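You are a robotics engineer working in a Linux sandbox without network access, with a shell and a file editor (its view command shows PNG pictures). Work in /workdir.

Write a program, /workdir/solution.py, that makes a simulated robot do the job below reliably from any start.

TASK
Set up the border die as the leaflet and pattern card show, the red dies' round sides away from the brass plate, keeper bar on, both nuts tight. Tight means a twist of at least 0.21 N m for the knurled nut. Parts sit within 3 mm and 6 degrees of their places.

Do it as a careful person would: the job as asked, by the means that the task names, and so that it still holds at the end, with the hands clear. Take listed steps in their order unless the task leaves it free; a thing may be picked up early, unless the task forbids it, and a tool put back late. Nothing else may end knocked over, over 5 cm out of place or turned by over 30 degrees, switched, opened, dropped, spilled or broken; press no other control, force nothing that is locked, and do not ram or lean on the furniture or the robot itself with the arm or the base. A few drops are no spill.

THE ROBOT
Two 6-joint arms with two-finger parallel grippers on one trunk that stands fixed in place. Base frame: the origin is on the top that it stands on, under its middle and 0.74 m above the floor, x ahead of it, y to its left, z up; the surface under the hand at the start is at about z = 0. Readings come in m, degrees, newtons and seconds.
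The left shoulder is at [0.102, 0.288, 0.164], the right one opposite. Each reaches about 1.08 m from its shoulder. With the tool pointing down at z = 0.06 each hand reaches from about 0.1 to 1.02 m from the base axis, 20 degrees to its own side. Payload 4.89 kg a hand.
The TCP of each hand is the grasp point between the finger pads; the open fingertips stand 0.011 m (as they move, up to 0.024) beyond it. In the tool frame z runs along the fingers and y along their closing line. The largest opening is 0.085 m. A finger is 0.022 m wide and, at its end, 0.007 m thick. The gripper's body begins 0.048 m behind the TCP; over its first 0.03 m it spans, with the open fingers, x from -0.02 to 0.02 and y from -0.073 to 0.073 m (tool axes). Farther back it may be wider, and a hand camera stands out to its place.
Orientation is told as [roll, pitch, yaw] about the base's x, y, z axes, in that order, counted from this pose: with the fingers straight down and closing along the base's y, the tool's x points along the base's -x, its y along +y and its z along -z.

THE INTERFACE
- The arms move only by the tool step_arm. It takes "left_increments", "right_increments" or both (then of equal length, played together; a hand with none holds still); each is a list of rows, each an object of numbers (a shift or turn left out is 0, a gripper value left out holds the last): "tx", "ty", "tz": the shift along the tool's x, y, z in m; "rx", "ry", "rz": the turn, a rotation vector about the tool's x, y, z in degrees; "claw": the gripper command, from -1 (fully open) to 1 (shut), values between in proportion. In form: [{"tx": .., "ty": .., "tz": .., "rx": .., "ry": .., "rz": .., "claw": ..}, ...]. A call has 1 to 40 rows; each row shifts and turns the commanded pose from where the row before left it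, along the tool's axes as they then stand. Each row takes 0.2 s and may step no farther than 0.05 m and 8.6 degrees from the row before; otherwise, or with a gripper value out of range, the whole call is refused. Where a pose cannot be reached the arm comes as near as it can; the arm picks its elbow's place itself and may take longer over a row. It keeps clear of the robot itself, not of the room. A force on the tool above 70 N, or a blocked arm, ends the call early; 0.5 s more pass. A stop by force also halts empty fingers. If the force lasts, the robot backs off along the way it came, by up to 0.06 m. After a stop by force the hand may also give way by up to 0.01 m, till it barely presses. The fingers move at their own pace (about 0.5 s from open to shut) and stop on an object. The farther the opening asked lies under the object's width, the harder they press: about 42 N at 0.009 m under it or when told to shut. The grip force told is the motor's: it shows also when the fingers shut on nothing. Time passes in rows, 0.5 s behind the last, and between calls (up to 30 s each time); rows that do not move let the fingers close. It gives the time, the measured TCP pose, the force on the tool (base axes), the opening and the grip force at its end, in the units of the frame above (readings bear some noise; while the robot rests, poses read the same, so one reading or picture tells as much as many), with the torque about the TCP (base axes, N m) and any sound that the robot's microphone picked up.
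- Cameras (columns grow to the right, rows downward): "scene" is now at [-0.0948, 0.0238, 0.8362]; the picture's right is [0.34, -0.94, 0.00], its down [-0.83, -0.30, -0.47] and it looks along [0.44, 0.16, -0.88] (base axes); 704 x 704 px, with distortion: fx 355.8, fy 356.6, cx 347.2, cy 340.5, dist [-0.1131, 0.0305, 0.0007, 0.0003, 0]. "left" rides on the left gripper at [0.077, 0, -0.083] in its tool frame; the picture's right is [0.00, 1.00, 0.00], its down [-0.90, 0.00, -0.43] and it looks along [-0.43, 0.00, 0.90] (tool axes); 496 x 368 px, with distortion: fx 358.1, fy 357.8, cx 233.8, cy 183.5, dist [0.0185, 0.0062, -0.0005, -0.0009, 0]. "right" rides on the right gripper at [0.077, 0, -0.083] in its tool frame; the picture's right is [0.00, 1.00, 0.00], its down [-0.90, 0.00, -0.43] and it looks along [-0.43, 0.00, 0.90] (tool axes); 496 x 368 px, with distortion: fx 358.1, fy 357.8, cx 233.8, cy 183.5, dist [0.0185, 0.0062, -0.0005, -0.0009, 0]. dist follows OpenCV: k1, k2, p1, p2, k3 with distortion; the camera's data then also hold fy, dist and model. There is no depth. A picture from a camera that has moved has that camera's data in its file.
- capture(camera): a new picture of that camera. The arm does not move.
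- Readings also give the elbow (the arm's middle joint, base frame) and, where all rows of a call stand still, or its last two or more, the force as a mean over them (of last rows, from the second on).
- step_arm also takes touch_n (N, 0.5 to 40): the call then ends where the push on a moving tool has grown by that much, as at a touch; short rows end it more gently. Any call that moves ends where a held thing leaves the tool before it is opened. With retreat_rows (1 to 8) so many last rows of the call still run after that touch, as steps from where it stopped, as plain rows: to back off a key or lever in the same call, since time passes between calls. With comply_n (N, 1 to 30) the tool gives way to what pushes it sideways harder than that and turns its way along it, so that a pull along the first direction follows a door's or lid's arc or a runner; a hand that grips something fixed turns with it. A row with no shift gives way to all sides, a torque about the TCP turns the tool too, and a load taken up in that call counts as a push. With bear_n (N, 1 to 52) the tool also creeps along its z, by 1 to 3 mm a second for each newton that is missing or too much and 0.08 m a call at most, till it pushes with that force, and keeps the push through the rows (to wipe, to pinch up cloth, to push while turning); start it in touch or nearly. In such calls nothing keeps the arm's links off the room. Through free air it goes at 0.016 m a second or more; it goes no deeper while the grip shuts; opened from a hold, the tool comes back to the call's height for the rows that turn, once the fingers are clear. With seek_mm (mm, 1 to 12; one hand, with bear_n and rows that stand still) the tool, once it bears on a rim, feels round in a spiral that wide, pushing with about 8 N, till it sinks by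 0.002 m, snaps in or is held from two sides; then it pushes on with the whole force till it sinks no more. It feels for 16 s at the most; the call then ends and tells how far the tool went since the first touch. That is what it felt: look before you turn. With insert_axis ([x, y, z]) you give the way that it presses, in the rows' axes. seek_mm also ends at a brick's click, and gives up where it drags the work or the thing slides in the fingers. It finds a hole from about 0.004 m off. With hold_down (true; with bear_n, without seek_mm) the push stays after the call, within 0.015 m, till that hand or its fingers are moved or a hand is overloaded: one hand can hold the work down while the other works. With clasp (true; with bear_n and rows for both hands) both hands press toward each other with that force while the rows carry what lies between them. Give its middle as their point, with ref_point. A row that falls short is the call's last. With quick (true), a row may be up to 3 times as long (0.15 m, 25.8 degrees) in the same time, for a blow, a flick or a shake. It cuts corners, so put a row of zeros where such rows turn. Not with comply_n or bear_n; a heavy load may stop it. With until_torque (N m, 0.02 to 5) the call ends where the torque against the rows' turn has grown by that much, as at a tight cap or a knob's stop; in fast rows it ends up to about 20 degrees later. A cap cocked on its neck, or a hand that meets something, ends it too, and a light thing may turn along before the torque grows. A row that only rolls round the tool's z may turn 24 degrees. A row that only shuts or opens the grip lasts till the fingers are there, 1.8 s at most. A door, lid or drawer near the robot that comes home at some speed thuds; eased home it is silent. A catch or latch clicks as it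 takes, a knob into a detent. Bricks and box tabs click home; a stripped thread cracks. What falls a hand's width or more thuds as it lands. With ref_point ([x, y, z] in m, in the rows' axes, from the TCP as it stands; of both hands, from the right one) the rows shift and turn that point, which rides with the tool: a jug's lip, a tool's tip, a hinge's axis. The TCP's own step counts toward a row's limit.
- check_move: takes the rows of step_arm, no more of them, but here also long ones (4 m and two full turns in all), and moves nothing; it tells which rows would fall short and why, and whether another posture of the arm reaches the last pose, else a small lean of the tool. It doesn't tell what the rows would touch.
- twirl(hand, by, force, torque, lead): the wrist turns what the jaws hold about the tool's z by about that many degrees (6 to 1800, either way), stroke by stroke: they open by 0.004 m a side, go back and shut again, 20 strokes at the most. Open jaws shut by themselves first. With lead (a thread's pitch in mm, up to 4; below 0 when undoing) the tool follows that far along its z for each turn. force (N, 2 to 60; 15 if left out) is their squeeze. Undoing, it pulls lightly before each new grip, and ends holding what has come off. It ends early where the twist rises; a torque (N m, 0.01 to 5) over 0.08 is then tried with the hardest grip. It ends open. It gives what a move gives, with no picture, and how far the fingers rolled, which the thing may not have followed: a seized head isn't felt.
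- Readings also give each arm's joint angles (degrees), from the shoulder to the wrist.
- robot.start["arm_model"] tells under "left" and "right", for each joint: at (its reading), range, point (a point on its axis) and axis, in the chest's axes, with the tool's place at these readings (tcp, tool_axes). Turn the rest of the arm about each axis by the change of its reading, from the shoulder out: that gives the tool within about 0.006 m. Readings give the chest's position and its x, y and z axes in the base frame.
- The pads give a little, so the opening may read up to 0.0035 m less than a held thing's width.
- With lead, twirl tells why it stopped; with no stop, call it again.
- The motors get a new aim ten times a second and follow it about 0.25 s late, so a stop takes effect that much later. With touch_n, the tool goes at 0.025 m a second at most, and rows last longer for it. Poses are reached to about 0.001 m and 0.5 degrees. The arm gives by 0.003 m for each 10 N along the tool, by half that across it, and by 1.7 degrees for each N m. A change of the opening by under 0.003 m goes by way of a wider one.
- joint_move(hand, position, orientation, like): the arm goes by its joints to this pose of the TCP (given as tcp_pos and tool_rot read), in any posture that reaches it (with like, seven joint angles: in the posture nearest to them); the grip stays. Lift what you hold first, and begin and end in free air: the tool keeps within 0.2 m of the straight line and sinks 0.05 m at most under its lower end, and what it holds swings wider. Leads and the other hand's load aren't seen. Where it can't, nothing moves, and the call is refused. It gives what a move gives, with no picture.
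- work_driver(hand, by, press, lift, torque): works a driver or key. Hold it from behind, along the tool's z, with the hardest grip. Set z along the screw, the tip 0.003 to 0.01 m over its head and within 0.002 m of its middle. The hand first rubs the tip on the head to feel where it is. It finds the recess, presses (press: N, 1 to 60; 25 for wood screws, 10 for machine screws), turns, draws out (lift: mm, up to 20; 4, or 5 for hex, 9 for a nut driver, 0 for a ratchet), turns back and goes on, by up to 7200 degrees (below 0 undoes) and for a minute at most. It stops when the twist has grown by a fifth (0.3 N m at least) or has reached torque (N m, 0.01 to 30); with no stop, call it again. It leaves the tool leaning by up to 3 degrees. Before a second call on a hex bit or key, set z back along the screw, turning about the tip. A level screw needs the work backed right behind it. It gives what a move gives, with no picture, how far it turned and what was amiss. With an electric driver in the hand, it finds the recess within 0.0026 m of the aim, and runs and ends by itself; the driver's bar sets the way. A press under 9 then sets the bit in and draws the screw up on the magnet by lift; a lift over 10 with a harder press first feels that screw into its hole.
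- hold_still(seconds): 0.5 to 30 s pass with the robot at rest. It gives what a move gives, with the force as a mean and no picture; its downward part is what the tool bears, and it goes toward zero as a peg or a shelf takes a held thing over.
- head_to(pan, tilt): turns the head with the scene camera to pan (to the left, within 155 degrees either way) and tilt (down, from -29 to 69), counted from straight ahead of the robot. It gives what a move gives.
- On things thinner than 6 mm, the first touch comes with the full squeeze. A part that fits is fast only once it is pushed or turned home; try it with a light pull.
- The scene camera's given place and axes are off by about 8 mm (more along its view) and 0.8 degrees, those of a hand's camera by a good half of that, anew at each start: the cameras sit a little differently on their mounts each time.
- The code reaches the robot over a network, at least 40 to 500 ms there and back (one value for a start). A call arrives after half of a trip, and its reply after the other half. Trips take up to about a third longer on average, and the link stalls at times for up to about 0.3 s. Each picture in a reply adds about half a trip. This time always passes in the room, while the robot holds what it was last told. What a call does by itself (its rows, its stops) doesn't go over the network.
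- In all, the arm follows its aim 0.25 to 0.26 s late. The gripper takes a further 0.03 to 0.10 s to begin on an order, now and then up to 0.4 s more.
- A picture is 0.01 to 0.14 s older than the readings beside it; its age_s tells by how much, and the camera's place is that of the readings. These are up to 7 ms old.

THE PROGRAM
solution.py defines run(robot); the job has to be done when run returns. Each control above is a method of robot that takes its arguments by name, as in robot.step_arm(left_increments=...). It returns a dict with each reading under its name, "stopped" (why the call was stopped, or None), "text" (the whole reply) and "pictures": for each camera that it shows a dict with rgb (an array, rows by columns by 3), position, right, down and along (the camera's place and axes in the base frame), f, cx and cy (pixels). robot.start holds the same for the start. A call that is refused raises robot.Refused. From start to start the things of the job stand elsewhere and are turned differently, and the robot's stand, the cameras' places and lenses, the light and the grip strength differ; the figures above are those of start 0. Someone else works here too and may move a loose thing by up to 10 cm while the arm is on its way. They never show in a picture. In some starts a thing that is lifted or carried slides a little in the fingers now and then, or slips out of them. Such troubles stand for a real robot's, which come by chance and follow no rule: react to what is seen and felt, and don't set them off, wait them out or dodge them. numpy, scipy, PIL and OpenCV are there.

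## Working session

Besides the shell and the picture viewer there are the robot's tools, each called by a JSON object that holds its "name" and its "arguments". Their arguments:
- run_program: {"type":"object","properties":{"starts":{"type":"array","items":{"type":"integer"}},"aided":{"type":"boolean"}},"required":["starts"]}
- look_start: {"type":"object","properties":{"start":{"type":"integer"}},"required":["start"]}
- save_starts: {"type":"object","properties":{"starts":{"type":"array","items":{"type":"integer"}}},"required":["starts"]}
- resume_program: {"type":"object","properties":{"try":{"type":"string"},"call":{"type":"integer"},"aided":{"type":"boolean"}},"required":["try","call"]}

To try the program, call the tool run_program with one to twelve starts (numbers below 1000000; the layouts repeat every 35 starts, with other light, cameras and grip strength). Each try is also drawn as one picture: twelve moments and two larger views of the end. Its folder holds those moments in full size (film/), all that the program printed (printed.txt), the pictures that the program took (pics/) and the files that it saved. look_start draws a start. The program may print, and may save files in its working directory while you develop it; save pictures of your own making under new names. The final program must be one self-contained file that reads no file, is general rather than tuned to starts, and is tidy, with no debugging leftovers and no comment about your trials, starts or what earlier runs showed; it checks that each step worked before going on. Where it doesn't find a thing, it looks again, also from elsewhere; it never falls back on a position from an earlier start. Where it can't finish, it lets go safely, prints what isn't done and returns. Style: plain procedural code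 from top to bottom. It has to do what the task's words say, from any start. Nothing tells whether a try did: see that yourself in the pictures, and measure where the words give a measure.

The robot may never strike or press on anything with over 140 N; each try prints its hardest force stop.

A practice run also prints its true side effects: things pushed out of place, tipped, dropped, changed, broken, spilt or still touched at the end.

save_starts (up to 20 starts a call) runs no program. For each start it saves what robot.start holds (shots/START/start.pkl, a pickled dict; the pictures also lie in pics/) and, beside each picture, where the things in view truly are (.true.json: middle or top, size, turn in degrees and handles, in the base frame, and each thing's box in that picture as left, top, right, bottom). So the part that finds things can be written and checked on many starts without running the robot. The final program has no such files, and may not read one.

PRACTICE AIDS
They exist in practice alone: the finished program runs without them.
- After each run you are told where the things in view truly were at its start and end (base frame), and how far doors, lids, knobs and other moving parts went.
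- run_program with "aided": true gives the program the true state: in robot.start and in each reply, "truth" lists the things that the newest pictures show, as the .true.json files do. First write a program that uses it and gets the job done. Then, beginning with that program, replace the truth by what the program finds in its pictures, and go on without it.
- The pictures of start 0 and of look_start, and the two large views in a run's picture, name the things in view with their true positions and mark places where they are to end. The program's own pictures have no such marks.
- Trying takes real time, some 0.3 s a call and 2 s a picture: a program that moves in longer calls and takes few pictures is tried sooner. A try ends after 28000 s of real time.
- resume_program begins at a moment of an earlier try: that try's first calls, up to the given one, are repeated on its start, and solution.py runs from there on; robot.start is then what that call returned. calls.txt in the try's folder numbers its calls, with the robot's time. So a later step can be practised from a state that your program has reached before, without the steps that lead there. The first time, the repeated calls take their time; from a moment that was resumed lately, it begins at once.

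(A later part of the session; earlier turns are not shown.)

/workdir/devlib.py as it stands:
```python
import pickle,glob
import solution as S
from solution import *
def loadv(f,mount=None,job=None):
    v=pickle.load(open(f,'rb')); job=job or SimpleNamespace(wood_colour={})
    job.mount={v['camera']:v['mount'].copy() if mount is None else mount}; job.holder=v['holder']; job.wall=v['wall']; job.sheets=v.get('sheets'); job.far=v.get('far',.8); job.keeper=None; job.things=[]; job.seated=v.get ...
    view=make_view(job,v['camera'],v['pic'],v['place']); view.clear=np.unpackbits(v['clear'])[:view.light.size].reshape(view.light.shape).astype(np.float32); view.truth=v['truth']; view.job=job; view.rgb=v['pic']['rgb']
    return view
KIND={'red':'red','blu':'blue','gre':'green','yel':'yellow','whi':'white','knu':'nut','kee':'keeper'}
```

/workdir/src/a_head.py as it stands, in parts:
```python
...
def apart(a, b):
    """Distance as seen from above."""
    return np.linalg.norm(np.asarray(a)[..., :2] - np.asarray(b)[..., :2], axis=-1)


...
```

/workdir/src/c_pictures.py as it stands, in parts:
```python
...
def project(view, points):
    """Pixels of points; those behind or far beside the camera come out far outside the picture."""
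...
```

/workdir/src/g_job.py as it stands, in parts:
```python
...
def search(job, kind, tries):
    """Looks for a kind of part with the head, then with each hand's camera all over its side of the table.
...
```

{"name": "run_program", "arguments": {"starts": [74,76,78,80,82,84], "aided": true}}

```text
start 74: the program ran to its end; ended at 998 s after 823 calls; force stops 0; side effects: none; picture: runs/037_start74/film.png
truly, at the start (base frame, m): yellow dot die middle [0.284, -0.231, 0.025], turned 31.0 degrees; red scale die middle [0.44, -0.105, 0.025], turned -173.0 degrees; blue ring die middle [0.106, 0.207, 0.025], turned -50.0 degrees; green star die middle [0.239, 0.229, 0.025], turned -114.0 degrees; blue ring die middle [0.459, -0.284, 0.025], turned -89.0 degrees; red scale die middle [0.278, -0.107, 0.025], turned 71.0 degrees; yellow dot die middle [0.152, 0.162, 0.025], turned 60.0 degrees; red scale die middle [0.327, -0.424, 0.025], turned -1.0 degrees; keeper bar middle [0.224, -0.043, 0.005], turned -93.0 degrees; knurled nut middle [0.42, 0.286, 0.007], turned -90.0 degrees; knurled nut middle [0.436, -0.04, 0.007], turned 59.0 degrees; die leaflet middle [0.631, 0.033, 0.133], turned -88.0 degrees; white line die middle [0.32, -0.32, 0.025], turned -96.0 degrees
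truly, at the end (base frame, m): red scale die middle [0.188, 0.344, 0.025], turned 158.0 degrees; yellow dot die middle [0.309, 0.122, 0.038], turned 10.0 degrees; red scale die middle [0.44, -0.105, 0.025], turned -173.0 degrees; blue ring die middle [0.325, 0.027, 0.035], turned -90.0 degrees; green star die middle [0.325, 0.0, 0.035], turned -180.0 degrees; blue ring die middle [0.325, -0.027, 0.035], turned 0.0 degrees; red scale die middle [0.278, -0.107, 0.025], turned 71.0 degrees; yellow dot die middle [0.325, 0.081, 0.035], turned 180.0 degrees; red scale die middle [0.327, -0.424, 0.025], turned -1.0 degrees; keeper bar middle [0.224, -0.043, 0.005], turned -93.0 degrees; knurled nut middle [0.42, 0.286, 0.007], turned -90.0 degrees; knurled nut middle [0.436, -0.04, 0.007], turned 59.0 degrees
calls 823 cpu 110 ['Stopped: the yellow die for pocket 8 could not be put in. Not done: yellow die for pocket ']

start 76: the program ran to its end; ended at 1578 s after 1024 calls; force stops 0; side effects: none; picture: runs/037_start76/film.png
truly, at the start (base frame, m): red scale die middle [0.243, 0.3, 0.025], turned -88.0 degrees; yellow dot die middle [0.313, -0.128, 0.025], turned 70.0 degrees; red scale die middle [0.166, 0.165, 0.025], turned 165.0 degrees; blue ring die middle [0.284, 0.339, 0.025], turned -37.0 degrees; green star die middle [0.366, 0.484, 0.025], turned 29.0 degrees; blue ring die middle [0.405, -0.054, 0.025], turned 177.0 degrees; red scale die middle [0.189, -0.325, 0.025], turned -45.0 degrees; yellow dot die middle [0.454, 0.14, 0.025], turned -69.0 degrees; red scale die middle [0.46, 0.085, 0.025], turned -158.0 degrees; keeper bar middle [0.235, 0.1, 0.005], turned -90.0 degrees; knurled nut middle [0.386, 0.42,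 0.007], turned 96.0 degrees; knurled nut middle [0.437, 0.005, 0.007], turned -162.0 degrees; die leaflet middle [0.64, 0.099, 0.133], turned -95.0 degrees; white line die middle [0.32, -0.22, 0.025], turned -96.0 degrees; white line die middle [0.255, 0.42, 0.025], turned 7.0 degrees; pattern card middle [0.549, -0.311, 0.05], turned -83.0 degrees
truly, at the end (base frame, m): red scale die middle [0.325, 0.208, 0.035], turned -89.0 degrees; yellow dot die middle [0.325, 0.019, 0.035], turned 90.0 degrees; red scale die middle [0.325, 0.046, 0.035], turned -90.0 degrees; blue ring die middle [0.325, 0.073, 0.035], turned 0.0 degrees; green star die middle [0.325, 0.1, 0.035], turned 90.0 degrees; blue ring die middle [0.325, 0.127, 0.035], turned -180.0 degrees; red scale die middle [0.325, -0.008, 0.035], turned -90.0 degrees; yellow dot die middle [0.325, 0.181, 0.035], turned 0.0 degrees; red scale die middle [0.325, 0.154, 0.035], turned -90.0 degrees; keeper bar middle [0.324, 0.1, 0.039], turned -90.0 degrees; knurled nut middle [0.325, -0.052, 0.051], turned 62.0 degrees; knurled nut middle [0.325, 0.252, 0.051], turned 175.0 degrees
calls 1024 cpu 107 []

start 78: the program ran to its end; ended at 1745 s after 920 calls; force stops 0; side effects: none; picture: runs/037_start78/film.png
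truly, at the start (base frame, m): red scale die middle [0.134, 0.046, 0.025], turned -136.0 degrees; yellow dot die middle [0.417, 0.041, 0.025], turned 175.0 degrees; red scale die middle [0.368, -0.25, 0.025], turned -118.0 degrees; green star die middle [0.477, 0.069, 0.025], turned -114.0 degrees; blue ring die middle [0.385, -0.005, 0.025], turned -107.0 degrees; red scale die middle [0.123, -0.221, 0.025], turned -95.0 degrees; yellow dot die middle [0.476, 0.313, 0.025], turned 102.0 degrees; red scale die middle [0.318, -0.369, 0.025], turned 22.0 degrees; keeper bar middle [0.24, 0.142, 0.005], turned -99.0 degrees; knurled nut middle [0.451, 0.199, 0.007], turned 31.0 degrees; knurled nut middle [0.38, -0.337, 0.007], turned -129.0 degrees; die leaflet middle [0.639, 0.045, 0.133], turned -98.0 degrees; white line die middle [0.255, 0.37, 0.025], turned 7.0 degrees; white line die middle [0.32, -0.27, 0.025], turned -96.0 degrees
truly, at the end (base frame, m): red scale die middle [0.325, 0.104, 0.035], turned -90.0 degrees; yellow dot die middle [0.325, 0.131, 0.035], turned -90.0 degrees; red scale die middle [0.325, -0.004, 0.035], turned -90.0 degrees; blue ring die middle [0.325, 0.023, 0.035], turned -180.0 degrees; green star die middle [0.325, 0.05, 0.035], turned 0.0 degrees; blue ring die middle [0.325, 0.077, 0.035], turned 180.0 degrees; red scale die middle [0.325, 0.158, 0.035], turned -90.0 degrees; yellow dot die middle [0.325, -0.031, 0.035], turned 180.0 degrees; red scale die middle [0.325, -0.058, 0.035], turned -90.0 degrees; keeper bar middle [0.325, 0.05, 0.039], turned -90.0 degrees; knurled nut middle [0.325, 0.202, 0.051], turned 32.0 degrees; knurled nut middle [0.325, -0.102, 0.051], turned -129.0 degrees
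calls 920 cpu 94 []

start 80: the program ran to its end; ended at 1729 s after 917 calls; force stops 0; side effects: none; picture: runs/037_start80/film.png
truly, at the start (base frame, m): red scale die middle [0.25, 0.348, 0.025], turned -125.0 degrees; yellow dot die middle [0.407, -0.209, 0.025], turned -97.0 degrees; red scale die middle [0.435, -0.364, 0.025], turned -80.0 degrees; blue ring die middle [0.378, -0.141, 0.025], turned -140.0 degrees; green star die middle [0.396, -0.011, 0.025], turned 63.0 degrees; blue ring die middle [0.387, -0.306, 0.025], turned 25.0 degrees; red scale die middle [0.438, -0.304, 0.025], turned 16.0 degrees; yellow dot die middle [0.332, 0.13, 0.025], turned -170.0 degrees; keeper bar middle [0.19, -0.079, 0.005], turned -79.0 degrees; knurled nut middle [0.43, 0.287, 0.007], turned -105.0 degrees; pattern card middle [0.531, -0.558, 0.05], turned -75.0 degrees; die leaflet middle [0.633, -0.119, 0.133], turned -101.0 degrees; white line die middle [0.32, -0.42, 0.025], turned -96.0 degrees; white line die middle [0.255, 0.22, 0.025], turned 7.0 degrees
truly, at the end (base frame, m): red scale die middle [0.325, -0.208, 0.035], turned -90.0 degrees; yellow dot die middle [0.325, -0.181, 0.035], turned -180.0 degrees; red scale die middle [0.325, -0.154, 0.035], turned -90.0 degrees; blue ring die middle [0.325, -0.073, 0.035], turned -90.0 degrees; green star die middle [0.325, -0.1, 0.035], turned 90.0 degrees; blue ring die middle [0.325, -0.127, 0.035], turned 90.0 degrees; red scale die middle [0.325, -0.046, 0.035], turned -90.0 degrees; yellow dot die middle [0.325, -0.019, 0.035], turned -180.0 degrees; red scale die middle [0.325, 0.008, 0.035], turned -90.0 degrees; keeper bar middle [0.324, -0.1, 0.039], turned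 -90.0 degrees; knurled nut middle [0.325, -0.252, 0.051], turned -129.0 degrees; knurled nut middle [0.325, 0.052, 0.051], turned 8.0 degrees
calls 917 cpu 90 []

start 82: the program ran to its end; ended at 2309 s after 1018 calls; force stops 0; side effects: none; picture: runs/037_start82/film.png
truly, at the start (base frame, m): yellow dot die middle [0.402, -0.09, 0.025], turned 13.0 degrees; red scale die middle [0.385, 0.049, 0.025], turned 29.0 degrees; blue ring die middle [0.442, 0.364, 0.025], turned -104.0 degrees; green star die middle [0.346, 0.316, 0.025], turned -34.0 degrees; blue ring die middle [0.423, -0.327, 0.025], turned -149.0 degrees; red scale die middle [0.328, -0.481, 0.025], turned 67.0 degrees; red scale die middle [0.096, -0.077, 0.025], turned -34.0 degrees; keeper bar middle [0.218, -0.031, 0.005], turned -92.0 degrees; knurled nut middle [0.428, -0.038, 0.007], turned 3.0 degrees; knurled nut middle [0.232, -0.287, 0.007], turned -36.0 degrees; die leaflet middle [0.62, 0.044, 0.133], turned -95.0 degrees; pattern card middle [0.541, -0.402, 0.05], turned -76.0 degrees; white line die middle [0.32, -0.32, 0.025], turned -96.0 degrees
truly, at the end (base frame, m): red scale die middle [0.243, 0.39, 0.025], turned -107.0 degrees; yellow dot die middle [0.325, 0.081, 0.035], turned 0.0 degrees; red scale die middle [0.325, 0.054, 0.035], turned -90.0 degrees; blue ring die middle [0.325, -0.027, 0.035], turned 180.0 degrees; green star die middle [0.325, 0.0, 0.035], turned -90.0 degrees; blue ring die middle [0.325, 0.027, 0.035], turned -90.0 degrees; red scale die middle [0.421, -0.12, 0.025], turned -90.0 degrees; yellow dot die middle [0.325, -0.081, 0.035], turned -90.0 degrees; red scale die middle [0.315, -0.062, 0.037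], turned 136.0 degrees; keeper bar middle [0.218, -0.031, 0.005], turned -92.0 degrees; knurled nut middle [0.428, -0.038, 0.007], turned 3.0 degrees; knurled nut middle [0.232, -0.287, 0.007], turned -36.0 degrees
calls 1018 cpu 88 ['Stopped: the red die for pocket 7 could not be put in. Not done: red die for pocket 7, red']

start 84: the program ran to its end; ended at 1982 s after 813 calls; force stops 0; side effects: none; picture: runs/037_start84/film.png
truly, at the start (base frame, m): red scale die middle [0.367, 0.157, 0.025], turned -21.0 degrees; yellow dot die middle [0.373, -0.403, 0.025], turned -163.0 degrees; red scale die middle [0.233, -0.057, 0.025], turned -55.0 degrees; blue ring die middle [0.453, 0.031, 0.025], turned 2.0 degrees; green star die middle [0.199, 0.167, 0.025], turned 70.0 degrees; blue ring die middle [0.422, -0.294, 0.025], turned -143.0 degrees; red scale die middle [0.338, -0.304, 0.025], turned 69.0 degrees; yellow dot die middle [0.38, 0.357, 0.025], turned 140.0 degrees; red scale die middle [0.089, -0.223, 0.025], turned 47.0 degrees; keeper bar middle [0.185, -0.05, 0.005], turned -90.0 degrees; knurled nut middle [0.218, 0.226, 0.007], turned -98.0 degrees; knurled nut middle [0.085, -0.102, 0.007], turned -27.0 degrees; die leaflet middle [0.597, 0.011, 0.133], turned -90.0 degrees; pattern card middle [0.529, -0.465, 0.05], turned -96.0 degrees; white line die middle [0.27, -0.37, 0.025], turned -96.0 degrees; white line die middle [0.205, 0.27, 0.025], turned 7.0 degrees
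truly, at the end (base frame, m): red scale die middle [0.275, -0.104, 0.035], turned -90.0 degrees; yellow dot die middle [0.275, 0.031, 0.035], turned -90.0 degrees; red scale die middle [0.275, 0.004, 0.035], turned -90.0 degrees; blue ring die middle [0.275, -0.023, 0.035], turned 0.0 degrees; green star die middle [0.275, -0.05, 0.035], turned 0.0 degrees; blue ring die middle [0.275, -0.077, 0.035], turned -90.0 degrees; red scale die middle [0.275, -0.158, 0.035], turned -90.0 degrees; yellow dot die middle [0.275, -0.131, 0.035], turned 180.0 degrees; red scale die middle [0.275, 0.058, 0.035], turned -90.0 degrees; keeper bar middle [0.274, -0.05, 0.039], turned -90.0 degrees; knurled nut middle [0.275, -0.201, 0.051], turned -134.0 degrees; knurled nut middle [0.275, 0.102, 0.051], turned 89.0 degrees
calls 813 cpu 82 ['Stopped: a nut did not get tight. Not done: second nut\n']
```

```bash
cd /workdir; grep -A60 "second nut" runs/037_start84/dev.txt | grep -v "plan\|measured\|vs truth" | cut -c1-170 | head -40
```

```text
== second nut 1272.1
search nut
  took 0.0288 22.8 [ 0.0001 -0.      0.0272] [-0.1, 0.6, 0.5]
  hold [-0.2  0.  -1.1] -0.0 q 0.8 0.63 43 34 0.0288
   true slide [ 0.5  0.  -1.2] tilt 180
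  lowered -1.1 [ 0.3  0.6 -1.1  0.  -0.2] True [1.0, -0.9, 0.6]
  felt -1.8 : it sank and bears again, or is held from two sides; the comm
  twirl 5.4 None 720.0 [-0.2, -0.2, -179.5] [(0.051, 68.0)]
  twirl 4.2 None 720.0 [-0.5, 0.2, 179.9] [(0.051, 67.0)]
  twirl 4.4 None 720.0 [-0.2, 1.0, -179.8] [(0.051, 68.0)]
  twirl 4.6 None 720.0 [-0.5, 1.3, 179.8] [(0.051, 67.0)]
  twirl 6.9 None 720.0 [0.1, 1.8, 179.6] [(0.051, 67.0)]
  !! call 789 the grip shut on nothing
  twirl 11.9 the grip shut on nothing 210.0 [1.5, -1.5, -30.2] [(0.051, -143.0)]
  !! call 792 the twist at the wrist rose to the torque asked for
  twirl 11.7 the twist at the wrist rose to the torque asked for 195.0 [1.8, -1.0, -46.3] [(0.051, -142.0)]
  !! call 795 the twist at the wrist rose to the torque asked for
  twirl 11.6 the twist at the wrist rose to the torque asked for 165.0 [1.2, -1.1, -58.5] [(0.051, -138.0)]
  !! call 797 it turns too hard, or the strokes slip, at about 0.17 N m
  !! call 798 the twist at the wrist rose to the torque asked for
  twirl 11.5 the twist at the wrist rose to the torque asked for 171.0 [1.4, -0.8, -76.6] [(0.051, -140.0)]
  !! call 801 the twist at the wrist rose to the torque asked for
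  twirl 11.5 the twist at the wrist rose to the torque asked for 185.0 [0.7, -0.6, -94.1] [(0.051, -140.0)]
  !! call 804 the twist at the wrist rose to the torque asked for
  twirl 11.7 the twist at the wrist rose to the torque asked for 2.0 [-0.6, 0.6, 70.8] [(0.051, -140.0)]
  !! call 806 it turns too hard, or the strokes slip, at about 0.21 N m
  !! call 807 the grip shut on nothing
  twirl 13.9 the grip shut on nothing 31.0 [-1.4, 0.8, 73.3] [(0.051, -140.0)]
Traceback (most recent call last):
  File "solution.py", line 1607, in run
    fit_part(job, *step)
    ~~~~~~~~^^^^^^^^^^^^
  File "solution.py", line 1745, in fit_part
    _fit_part(job, name, *rest)
    ~~~~~~~~~^^^^^^^^^^^^^^^^^^
  File "solution.py", line 1580, in fit_part
    if take(job, grasp) and grasp.direct and install(job, grasp, seat, put_in):
                                             ~~~~~~~^^^^^^^^^^^^^^^^^^^^^^^^^^
  File "solution.py", line 1555, in install
    if put_in(job, grasp, *target):
```

```bash
cd /workdir && grep -A200 "== yellow die for pocket 8" runs/037_start74/dev.txt | cut -c1-130 | head -60
```

```text
== yellow die for pocket 8 483.4
search yellow
   keeper 0.79 [ 0.225 -0.047  0.   ] -91.5
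   keeper 0.79 [ 0.225 -0.047  0.   ] -91.5
   keeper 0.07 [-0.031  0.794  0.   ] -33.0
   keeper 0.0 [-0.209  0.247  0.   ] -10.5
   keeper 0.06 [-0.153  0.247  0.   ] -120.0
   keeper 0.61 [ 0.223 -0.045  0.   ] -93.0
   keeper 0.32 [ 0.223 -0.045  0.   ] -93.0
   keeper 0.03 [0.636 0.104 0.   ] -54.0
   keeper 0.01 [0.242 0.859 0.   ] -108.0
   keeper 0.07 [-0.069  0.778  0.   ] -24.0
   keeper 0.0 [0.443 0.742 0.   ] -7.5
   keeper 0.04 [0.648 0.113 0.   ] -48.0
   keeper 0.32 [0.229 0.077 0.   ] -91.5
   keeper 0.0 [-0.222 -0.491  0.   ] -174.0
   keeper 0.02 [-0.203 -0.158  0.   ] -19.5
   keeper 0.07 [-0.156 -0.254  0.   ] -58.5
   keeper 0.84 [ 0.223 -0.041  0.   ] -93.0
   keeper 0.45 [ 0.223 -0.045  0.   ] -93.0
   keeper 0.04 [ 0.692 -0.349  0.   ] -22.5
   keeper 0.0 [ 0.603 -0.74   0.   ] -7.5
   keeper 0.0 [ 0.304 -0.864  0.   ] -88.5
   keeper 0.03 [ 0.737 -0.444  0.   ] -129.0
   keeper 0.04 [ 0.662 -0.058  0.   ] -135.0
   keeper 0.38 [ 0.224 -0.043  0.   ] -94.5
   astray [0.3079 0.134  0.043 ] 98 1.61 gap 0.0005
  plan yellow left [  0.308   0.134   0.056 247.93    0.   ] 7.53 False True
   keeper 0.48 [ 0.224 -0.043  0.   ] -94.5
  plan yellow right [  0.571  -0.396   0.049 225.     60.   ] 6.63 False True
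   stand/lie [(-1.5, 0.21, 0.09), (-2.1, 0.25, 0.07)]
  plan yellow right [  0.586  -0.44    0.049 225.     60.   ] 5.95 False True
   stand/lie [(-3.2, 0.25, 0.1), (-0.3, 0.25, 0.07)]
search yellow
   keeper 0.79 [ 0.225 -0.047  0.   ] -91.5
   keeper 0.79 [ 0.225 -0.047  0.   ] -91.5
   keeper 0.0 [-0.053  0.753  0.   ] -18.0
   keeper 0.03 [-0.037  0.813  0.   ] -49.5
   keeper 0.06 [-0.161  0.272  0.   ] -123.0
   keeper 0.59 [ 0.223 -0.045  0.   ] -93.0
   keeper 0.08 [ 0.191 -0.036  0.   ] -106.5
   keeper 0.01 [0.42  0.128 0.   ] -90.0
   keeper 0.1 [-0.01   0.769  0.   ] -22.5
   keeper 0.04 [-0.084  0.824  0.   ] -43.5
   keeper 0.02 [0.763 0.834 0.   ] -148.5
   keeper 0.04 [0.606 0.114 0.   ] -127.5
   keeper 0.04 [0.67  0.142 0.   ] -34.5
   keeper 0.0 [ 0.036 -0.864  0.   ] -93.0
   keeper 0.14 [ 0.216 -0.036  0.   ] -90.0
   keeper 0.07 [-0.155 -0.278  0.   ] -58.5
   keeper 0.81 [ 0.223 -0.041  0.   ] -93.0
   keeper 0.33 [ 0.221 -0.046  0.   ] -91.5
   keeper 0.0 [ 0.716 -0.321  0.   ] -136.5
   keeper 0.0 [ 0.264 -0.864  0.   ] -91.5
   keeper 0.07 [ 0.635 -0.083  0.   ] -99.0
   keeper 0.06 [ 0.68 -0.38  0.  ] -34.5
   astray [0.308  0.1342 0.0425] 97 1.61 gap 0.0006
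  plan yellow left [  0.308   0.134   0.056 246.569   0.   ] 7.49 False True
   keeper 0.46 [ 0.224 -0.043  0.   ] -94.5
  plan yellow right [ 0.595 -0.431  0.051 15.     0.   ] 1.92 True True
```

```bash
cd /workdir && for f in runs/0[2-3]*/dev.txt; do awk -v f=$f '/^== (nut|first|second)/{n=1} n&&/true slide/{t=$NF} n&&/lowered/&&t!=""{l=$2} n&&/felt/&&t!=""{fe=$2} n&&/twirl/&&t!=""{if(t>90)print f,"tilt",t,"lowered",l,"felt",fe,$0; t=""}' $f; done | cut -c1-150; grep -A70 "== first nut" runs/037_start84/dev.txt | grep "DROP\|==\|lowered\|true slide\|tighten" | cut -c1-170; grep -h "^  lowered" -B3 runs/035*/dev.txt | grep -A0 "^  lowered [3-9]" | awk '{printf $2" "}'
```

```text
runs/037_start84/dev.txt tilt 180 lowered -1.1 felt -1.8   twirl 5.4 None 720.0 [-0.2, -0.2, -179.5] [(0.051, 68.0)]
== first nut 925.8
  DROP nut [ 0.024 -0.022  0.    27.501  0.   ] [([0.218, 0.226, 0.007], -98.0, 0)]
  DROP nut [ -0.006  -0.007   0.    -28.083   0.   ] [([0.261, 0.08, 0.051], 127.0, 180)]
   true slide [-0.3  0.3  0.3] tilt 0
  lowered 12.3 [-0.4 -0.5 12.3 -0.3 -0.2] True [-0.1, -0.4, 0.1]
  tighten -0.004 0.32 steps 3 [0.   0.   0.   0.41 0.45 0.41] 22.3 0.0281 [(0.051, 89.0)]
== second nut 1272.1
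   true slide [ 0.5  0.  -1.2] tilt 180
  lowered -1.1 [ 0.3  0.6 -1.1  0.  -0.2] True [1.0, -0.9, 0.6]
7.6  8.4  7.9  7.8  8.1  8.1  8.0  7.7  7.7  7.5  7.9  8.2  7.7  7.6 
```

```bash
cd /workdir && grep -h "DROP" runs/037_start{74,82}/dev.txt | cut -c1-200; grep -A400 "== red die for pocket 7" runs/037_start82/dev.txt | grep -v "  keeper\|stand/lie\|vs truth\|arc" | cut -c1-110 | head -36; grep -n "t=.*0.056\|0.308" runs/037_start74/log.txt | head -8 | cut -c1-220
```

```text
  DROP die [ 0.011  0.014  0.    -5.275  0.   ] [([0.309, 0.056, 0.038], -132.0, 90)]
  DROP die [ 0.003  0.015  0.    15.904  0.   ] [([0.314, 0.122, 0.04], 93.0, 86), ([0.152, 0.162, 0.025], 60.0, 0)]
  DROP die [-0.018  0.002  0.    19.358  0.   ] [([0.309, 0.122, 0.038], 10.0, 90), ([0.311, 0.083, 0.053], 115.0, 0)]
  DROP die [-0.019 -0.03   0.    18.729  0.   ] [([0.306, -0.055, 0.053], -161.0, 0), ([0.325, 0.027, 0.035], -90.0, 0)]
  DROP die [-0.023  0.035  0.    -4.875  0.   ] [([0.325, 0.054, 0.035], -90.0, 0), ([0.315, -0.062, 0.037], 135.0, 95)]
  DROP die [ 0.001 -0.04   0.    22.396  0.   ] [([0.325, 0.054, 0.035], -90.0, 0), ([0.325, -0.119, 0.039], -90.0, 64), ([0.315, -0.062, 0.037], 138.0, 94)]
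== red die for pocket 7 490.9
  plan red left [  0.097  -0.079   0.051 255.      0.   ] 0.13 True True
   measured red [ 0.0964 -0.0774 -0.0001] -34.1 up 1.0 q 0.63
  plan red left [  0.096  -0.077   0.051 145.884   0.   ] 0.69 True True
   measured red [ 0.0966 -0.0774 -0.    ] -33.5 up 1.0 q 0.6
  plan red left [  0.097  -0.077   0.051 146.491   0.   ] 0.36 True True
  took 0.014 21.0 [0.0001 0.     0.051 ] [-0.3, 0.2, 1.1]
  DROP die [-0.023  0.035  0.    -4.875  0.   ] [([0.325, 0.054, 0.035], -90.0, 0), ([0.315, -0.062, 0.037], 1
  recover None 0.0
   astray [ 0.3067 -0.0712  0.0385] -136 1.59 gap 0.0002
  plan red right [  0.307  -0.071   0.056 -16.383   0.   ] 11.85 False True
  plan red right [  0.333  -0.48    0.051 330.      0.   ] 0.07 True True
   measured red [ 0.3281 -0.4813  0.0001] 67.6 up 1.0 q 0.53
  plan red right [  0.328  -0.481   0.051 247.56    0.   ] 0.42 True True
   measured red [ 0.328  -0.4816  0.    ] 67.6 up 1.0 q 0.57
  plan red right [  0.328  -0.482   0.051 247.638   0.   ] 0.18 True True
  took 0.014 20.9 [-0.0005 -0.      0.0517] [0.7, -1.0, 0.6]
  DROP die [ 0.001 -0.04   0.    22.396  0.   ] [([0.325, 0.054, 0.035], -90.0, 0), ([0.325, -0.119, 0.039], -
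  recover None 0.0
   astray [ 0.3254 -0.1292  0.046 ] 89 1.74 gap 0.0002
  plan red right [ 0.325 -0.129  0.059 88.842  0.   ] 2.72 False True
  took 0.0199 20.5 [0.0002 0.     0.0629] [-1.5, 0.3, -0.2]
  lowered -32.6 [  0.4  -0.8 -32.6   0.   -0.5] True [-0.5, -0.3, 0.2]
  plan red right [ 0.42  -0.18   0.051 90.     0.   ] 0.19 True True
   measured red [ 0.4212 -0.1453  0.0099] -90.5 up 0.0 q 0.5
  plan red right [  0.421  -0.17    0.027  89.498 -40.   ] 2.63 False True
   measured red [ 0.4212 -0.1457  0.0099] -90.8 up 0.0 q 0.57
  plan red right [  0.421  -0.171   0.027  89.207 -40.   ] 2.68 False True
  took 0.0201 20.8 [-0.0081 -0.      0.0298] [-0.3, -0.5, -0.2]
  lowered -0.1 [-0.5  0.  -0.1  0.1 -0.1] True [1.3, 0.6, 0.0]
  plan red right [ 0.38  -0.28   0.051  0.     0.   ] 0.52 True True
   measured red [ 0.3797 -0.2801  0.    ] 119.0 up 1.0 q 0.67
  plan red right [  0.38   -0.28    0.051 298.985   0.   ] 0.34 True True
   measured red [ 0.3796 -0.2805  0.0001] 119.2 up 1.0 q 0.59
  plan red right [  0.38   -0.281   0.051 299.238   0.   ] 0.16 True True
  took 0.014 20.6 [0.0003 0.     0.051 ] [-0.1, 1.2, 0.6]
92:145 step_arm left t=193.5 [0.3016, 0.0649, 0.0568] [-0.3, 0.2, -42.2] F[-0.1, -0.5, 0.2] M[-0.02, 0.05, 0.0] w=0.0281 g=0.1 {'left_increments': 1, 'touch_n': 10} None | 
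93:146 step_arm left t=194.4 [0.3012, 0.0647, 0.0568] [-0.1, 0.4, -42.3] F[1.2, 0.0, 0.8] M[0.02, 0.01, -0.01] w=0.0138 g=25.2 {'left_increments': 1} None | 
116:176 step_arm right t=236.6 [0.4465, 0.0565, 0.0263] [0.6, 50.2, 139.1] F[-0.3, -0.3, 0.2] M[0.05, 0.01, 0.02] w=0.0318 g=0.1 {'right_increments': 1, 'touch_n': 10} None | 
117:177 step_arm right t=237.5 [0.4466, 0.0565, 0.0263] [0.5, 50.2, 139.0] F[1.0, 0.3, 0.7] M[0.03, -0.04, 0.0] w=0.0201 g=25.1 {'right_increments': 1} None | 
118:178 step_arm right t=238.5 [0.4471, 0.056, 0.0352] [-0.5, 50.2, 138.8] F[0.3, -0.3, -1.8] M[0.05, 0.01, -0.02] w=0.0201 g=24.5 {'right_increments': 2} None | 
196:281 step_arm left t=374.8 [0.308, 0.093, 0.1548] [0.0, 25.3, -48.4] F[-0.7, -0.6, -0.6] M[-0.02, -0.01, 0.0] w=0.0851 g=0.1 {'left_increments': 15} None | 
248:352 step_arm left t=452.7 [0.4408, 0.0795, 0.0565] [-0.2, -0.2, 30.4] F[0.2, 0.1, 0.5] M[-0.01, -0.01, -0.01] w=0.0139 g=24.9 {'left_increments': 20, 'touch_n': 4} stopped in row 10 (left hand): the force on the tool
249:353 step_arm left t=453.7 [0.4408, 0.0795, 0.0565] [-0.2, -0.2, 30.4] F[-0.6, 0.7, -0.3] M[-0.01, 0.02, 0.0] w=0.0264 g=0.0 {'left_increments': 1} None | 
```

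```bash
cd /workdir && grep -h "DROP nut" runs/0*/dev.txt | sed 's/.*\] \[(/(/' | cut -c1-90; grep -A30 "== second nut" runs/037_start84/dev.txt | grep "vs truth" | head -3;  grep -A30 "== first nut" runs/037_start84/dev.txt | grep "vs truth" | head -1; python - <<'E'
import re
for st,key in ((74,'0.30[78]\d*, 0.13'),(82,'0.30[67]\d*, -0.07')):
    n=0
    for l in open('runs/037_start%d/log.txt'%st):
        if re.search(r't=\S+ \['+key,l) and 'touch_n' in l and n<4: n+=1; print(st,re.sub(r'M\[.*?\]|\{.*?\}','',l)[:150].strip())
E
```

```text
([0.345, 0.095, 0.011], 157.0, 159)]
([0.411, 0.066, 0.007], 175.0, 0)]
([0.23, 0.149, 0.014], 106.0, 90)]
  DROP nut [ -0.006  -0.037   0.    -24.595   0.   ] []
([0.386, 0.42, 0.007], 96.0, 0), ([0.42, 0.26, 0.007], -18.0, 180)]
([0.386, 0.42, 0.007], 96.0, 0), ([0.471, 0.233, 0.007], -153.0, 0)]
([0.288, 0.107, 0.007], -6.0, 0)]
([0.335, 0.116, 0.007], 10.0, 0)]
([0.218, 0.226, 0.007], -98.0, 0)]
([0.261, 0.08, 0.051], 127.0, 180)]
   vs truth #753 [-0.1 -0.3 -0.4] yaw 44.0 tilt 180
   vs truth #767 [ 0.7 -0.2 -0.1] yaw 29.0 tilt 180
   vs truth #614 [ 0.4  0.2 -0.5] yaw 27.0 tilt 0
74 473 step_arm left t=584.1 [0.3074, 0.1343, 0.0863] [0.1, 0.3, -112.3] F[0.0, 0.8, -0.5]  w=0.0284 g=0.0  None |
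74 474 step_arm left t=585.0 [0.3084, 0.1343, 0.0868] [0.2, -0.1, -112.0] F[-0.8, 0.5, 0.2]  w=0.0284 g=0.0  None |
74 475 step_arm left t=585.8 [0.3086, 0.1341, 0.0856] [0.2, 0.0, -112.0] F[0.5, 0.4, 0.2]  w=0.0284 g=0.0  None |
74 476 step_arm left t=587.4 [0.3078, 0.133, 0.0715] [-0.2, -0.3, -112.0] F[-0.5, 0.1, 0.3]  w=0.0284 g=0.0  stopped in row 5 (left hand): the force on t
82 375 step_arm right t=556.3 [0.3069, -0.0716, 0.0853] [0.0, 0.0, -16.3] F[-0.9, 0.0, -0.4]  w=0.0277 g=0.0  None |
82 376 step_arm right t=557.3 [0.3068, -0.0717, 0.0854] [0.0, 0.0, -16.3] F[-0.1, 0.0, -0.1]  w=0.0277 g=0.0  None |
82 377 step_arm right t=558.3 [0.3069, -0.0707, 0.0854] [0.0, 0.0, -16.3] F[0.3, -0.5, -0.1]  w=0.0277 g=0.0  None |
82 378 step_arm right t=559.2 [0.3066, -0.072, 0.0863] [0.0, 0.0, -16.8] F[-0.1, -0.2, -0.3]  w=0.0277 g=0.1  None |<stdin>:2: SyntaxWarning: invalid escape sequence '\d'
<stdin>:2: SyntaxWarning: invalid escape sequence '\d'
```

```bash
cd /workdir && python - <<'E'
import sys; sys.path.insert(0,'/workdir')
from devlib import *
ims=[]
for n in (614,753,767):
    v=loadv('runs/037_start84/v%03d.pkl'%n)
    t=min([t for t in v.truth if t['name'][:3]=='knu'],key=lambda t:apart(t['centre'],v.job.now[v.camera+'_tcp_pos']))
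    u=project(v,np.array(t['centre']))[0].astype(int)
    ims.append(cv2.resize(cv2.getRectSubPix(np.ascontiguousarray(v.rgb),(100,100),tuple(map(float,u)))[:,:,::-1],None,fx=3,fy=3,interpolation=cv2.INTER_CUBIC))
for r,c in (('037_start74',470),('037_start82',372)):
    f=sorted(x for x in glob.glob('runs/%s/v*.pkl'%r) if int(x[-7:-4])<=c)[-1]; v=loadv(f)
    u=project(v,np.array([0.309,0.122,0.04] if c==470 else [0.315,-0.062,0.04]))[0]
    ims.append(cv2.resize(cv2.getRectSubPix(np.ascontiguousarray(v.rgb),(200,200),tuple(map(float,u)))[:,:,::-1],None,fx=1.5,fy=1.5,interpolation=cv2.INTER_CUBIC))
cv2.imwrite('v/k1.png',np.hstack(ims))
E
```

```text
(no output)
```

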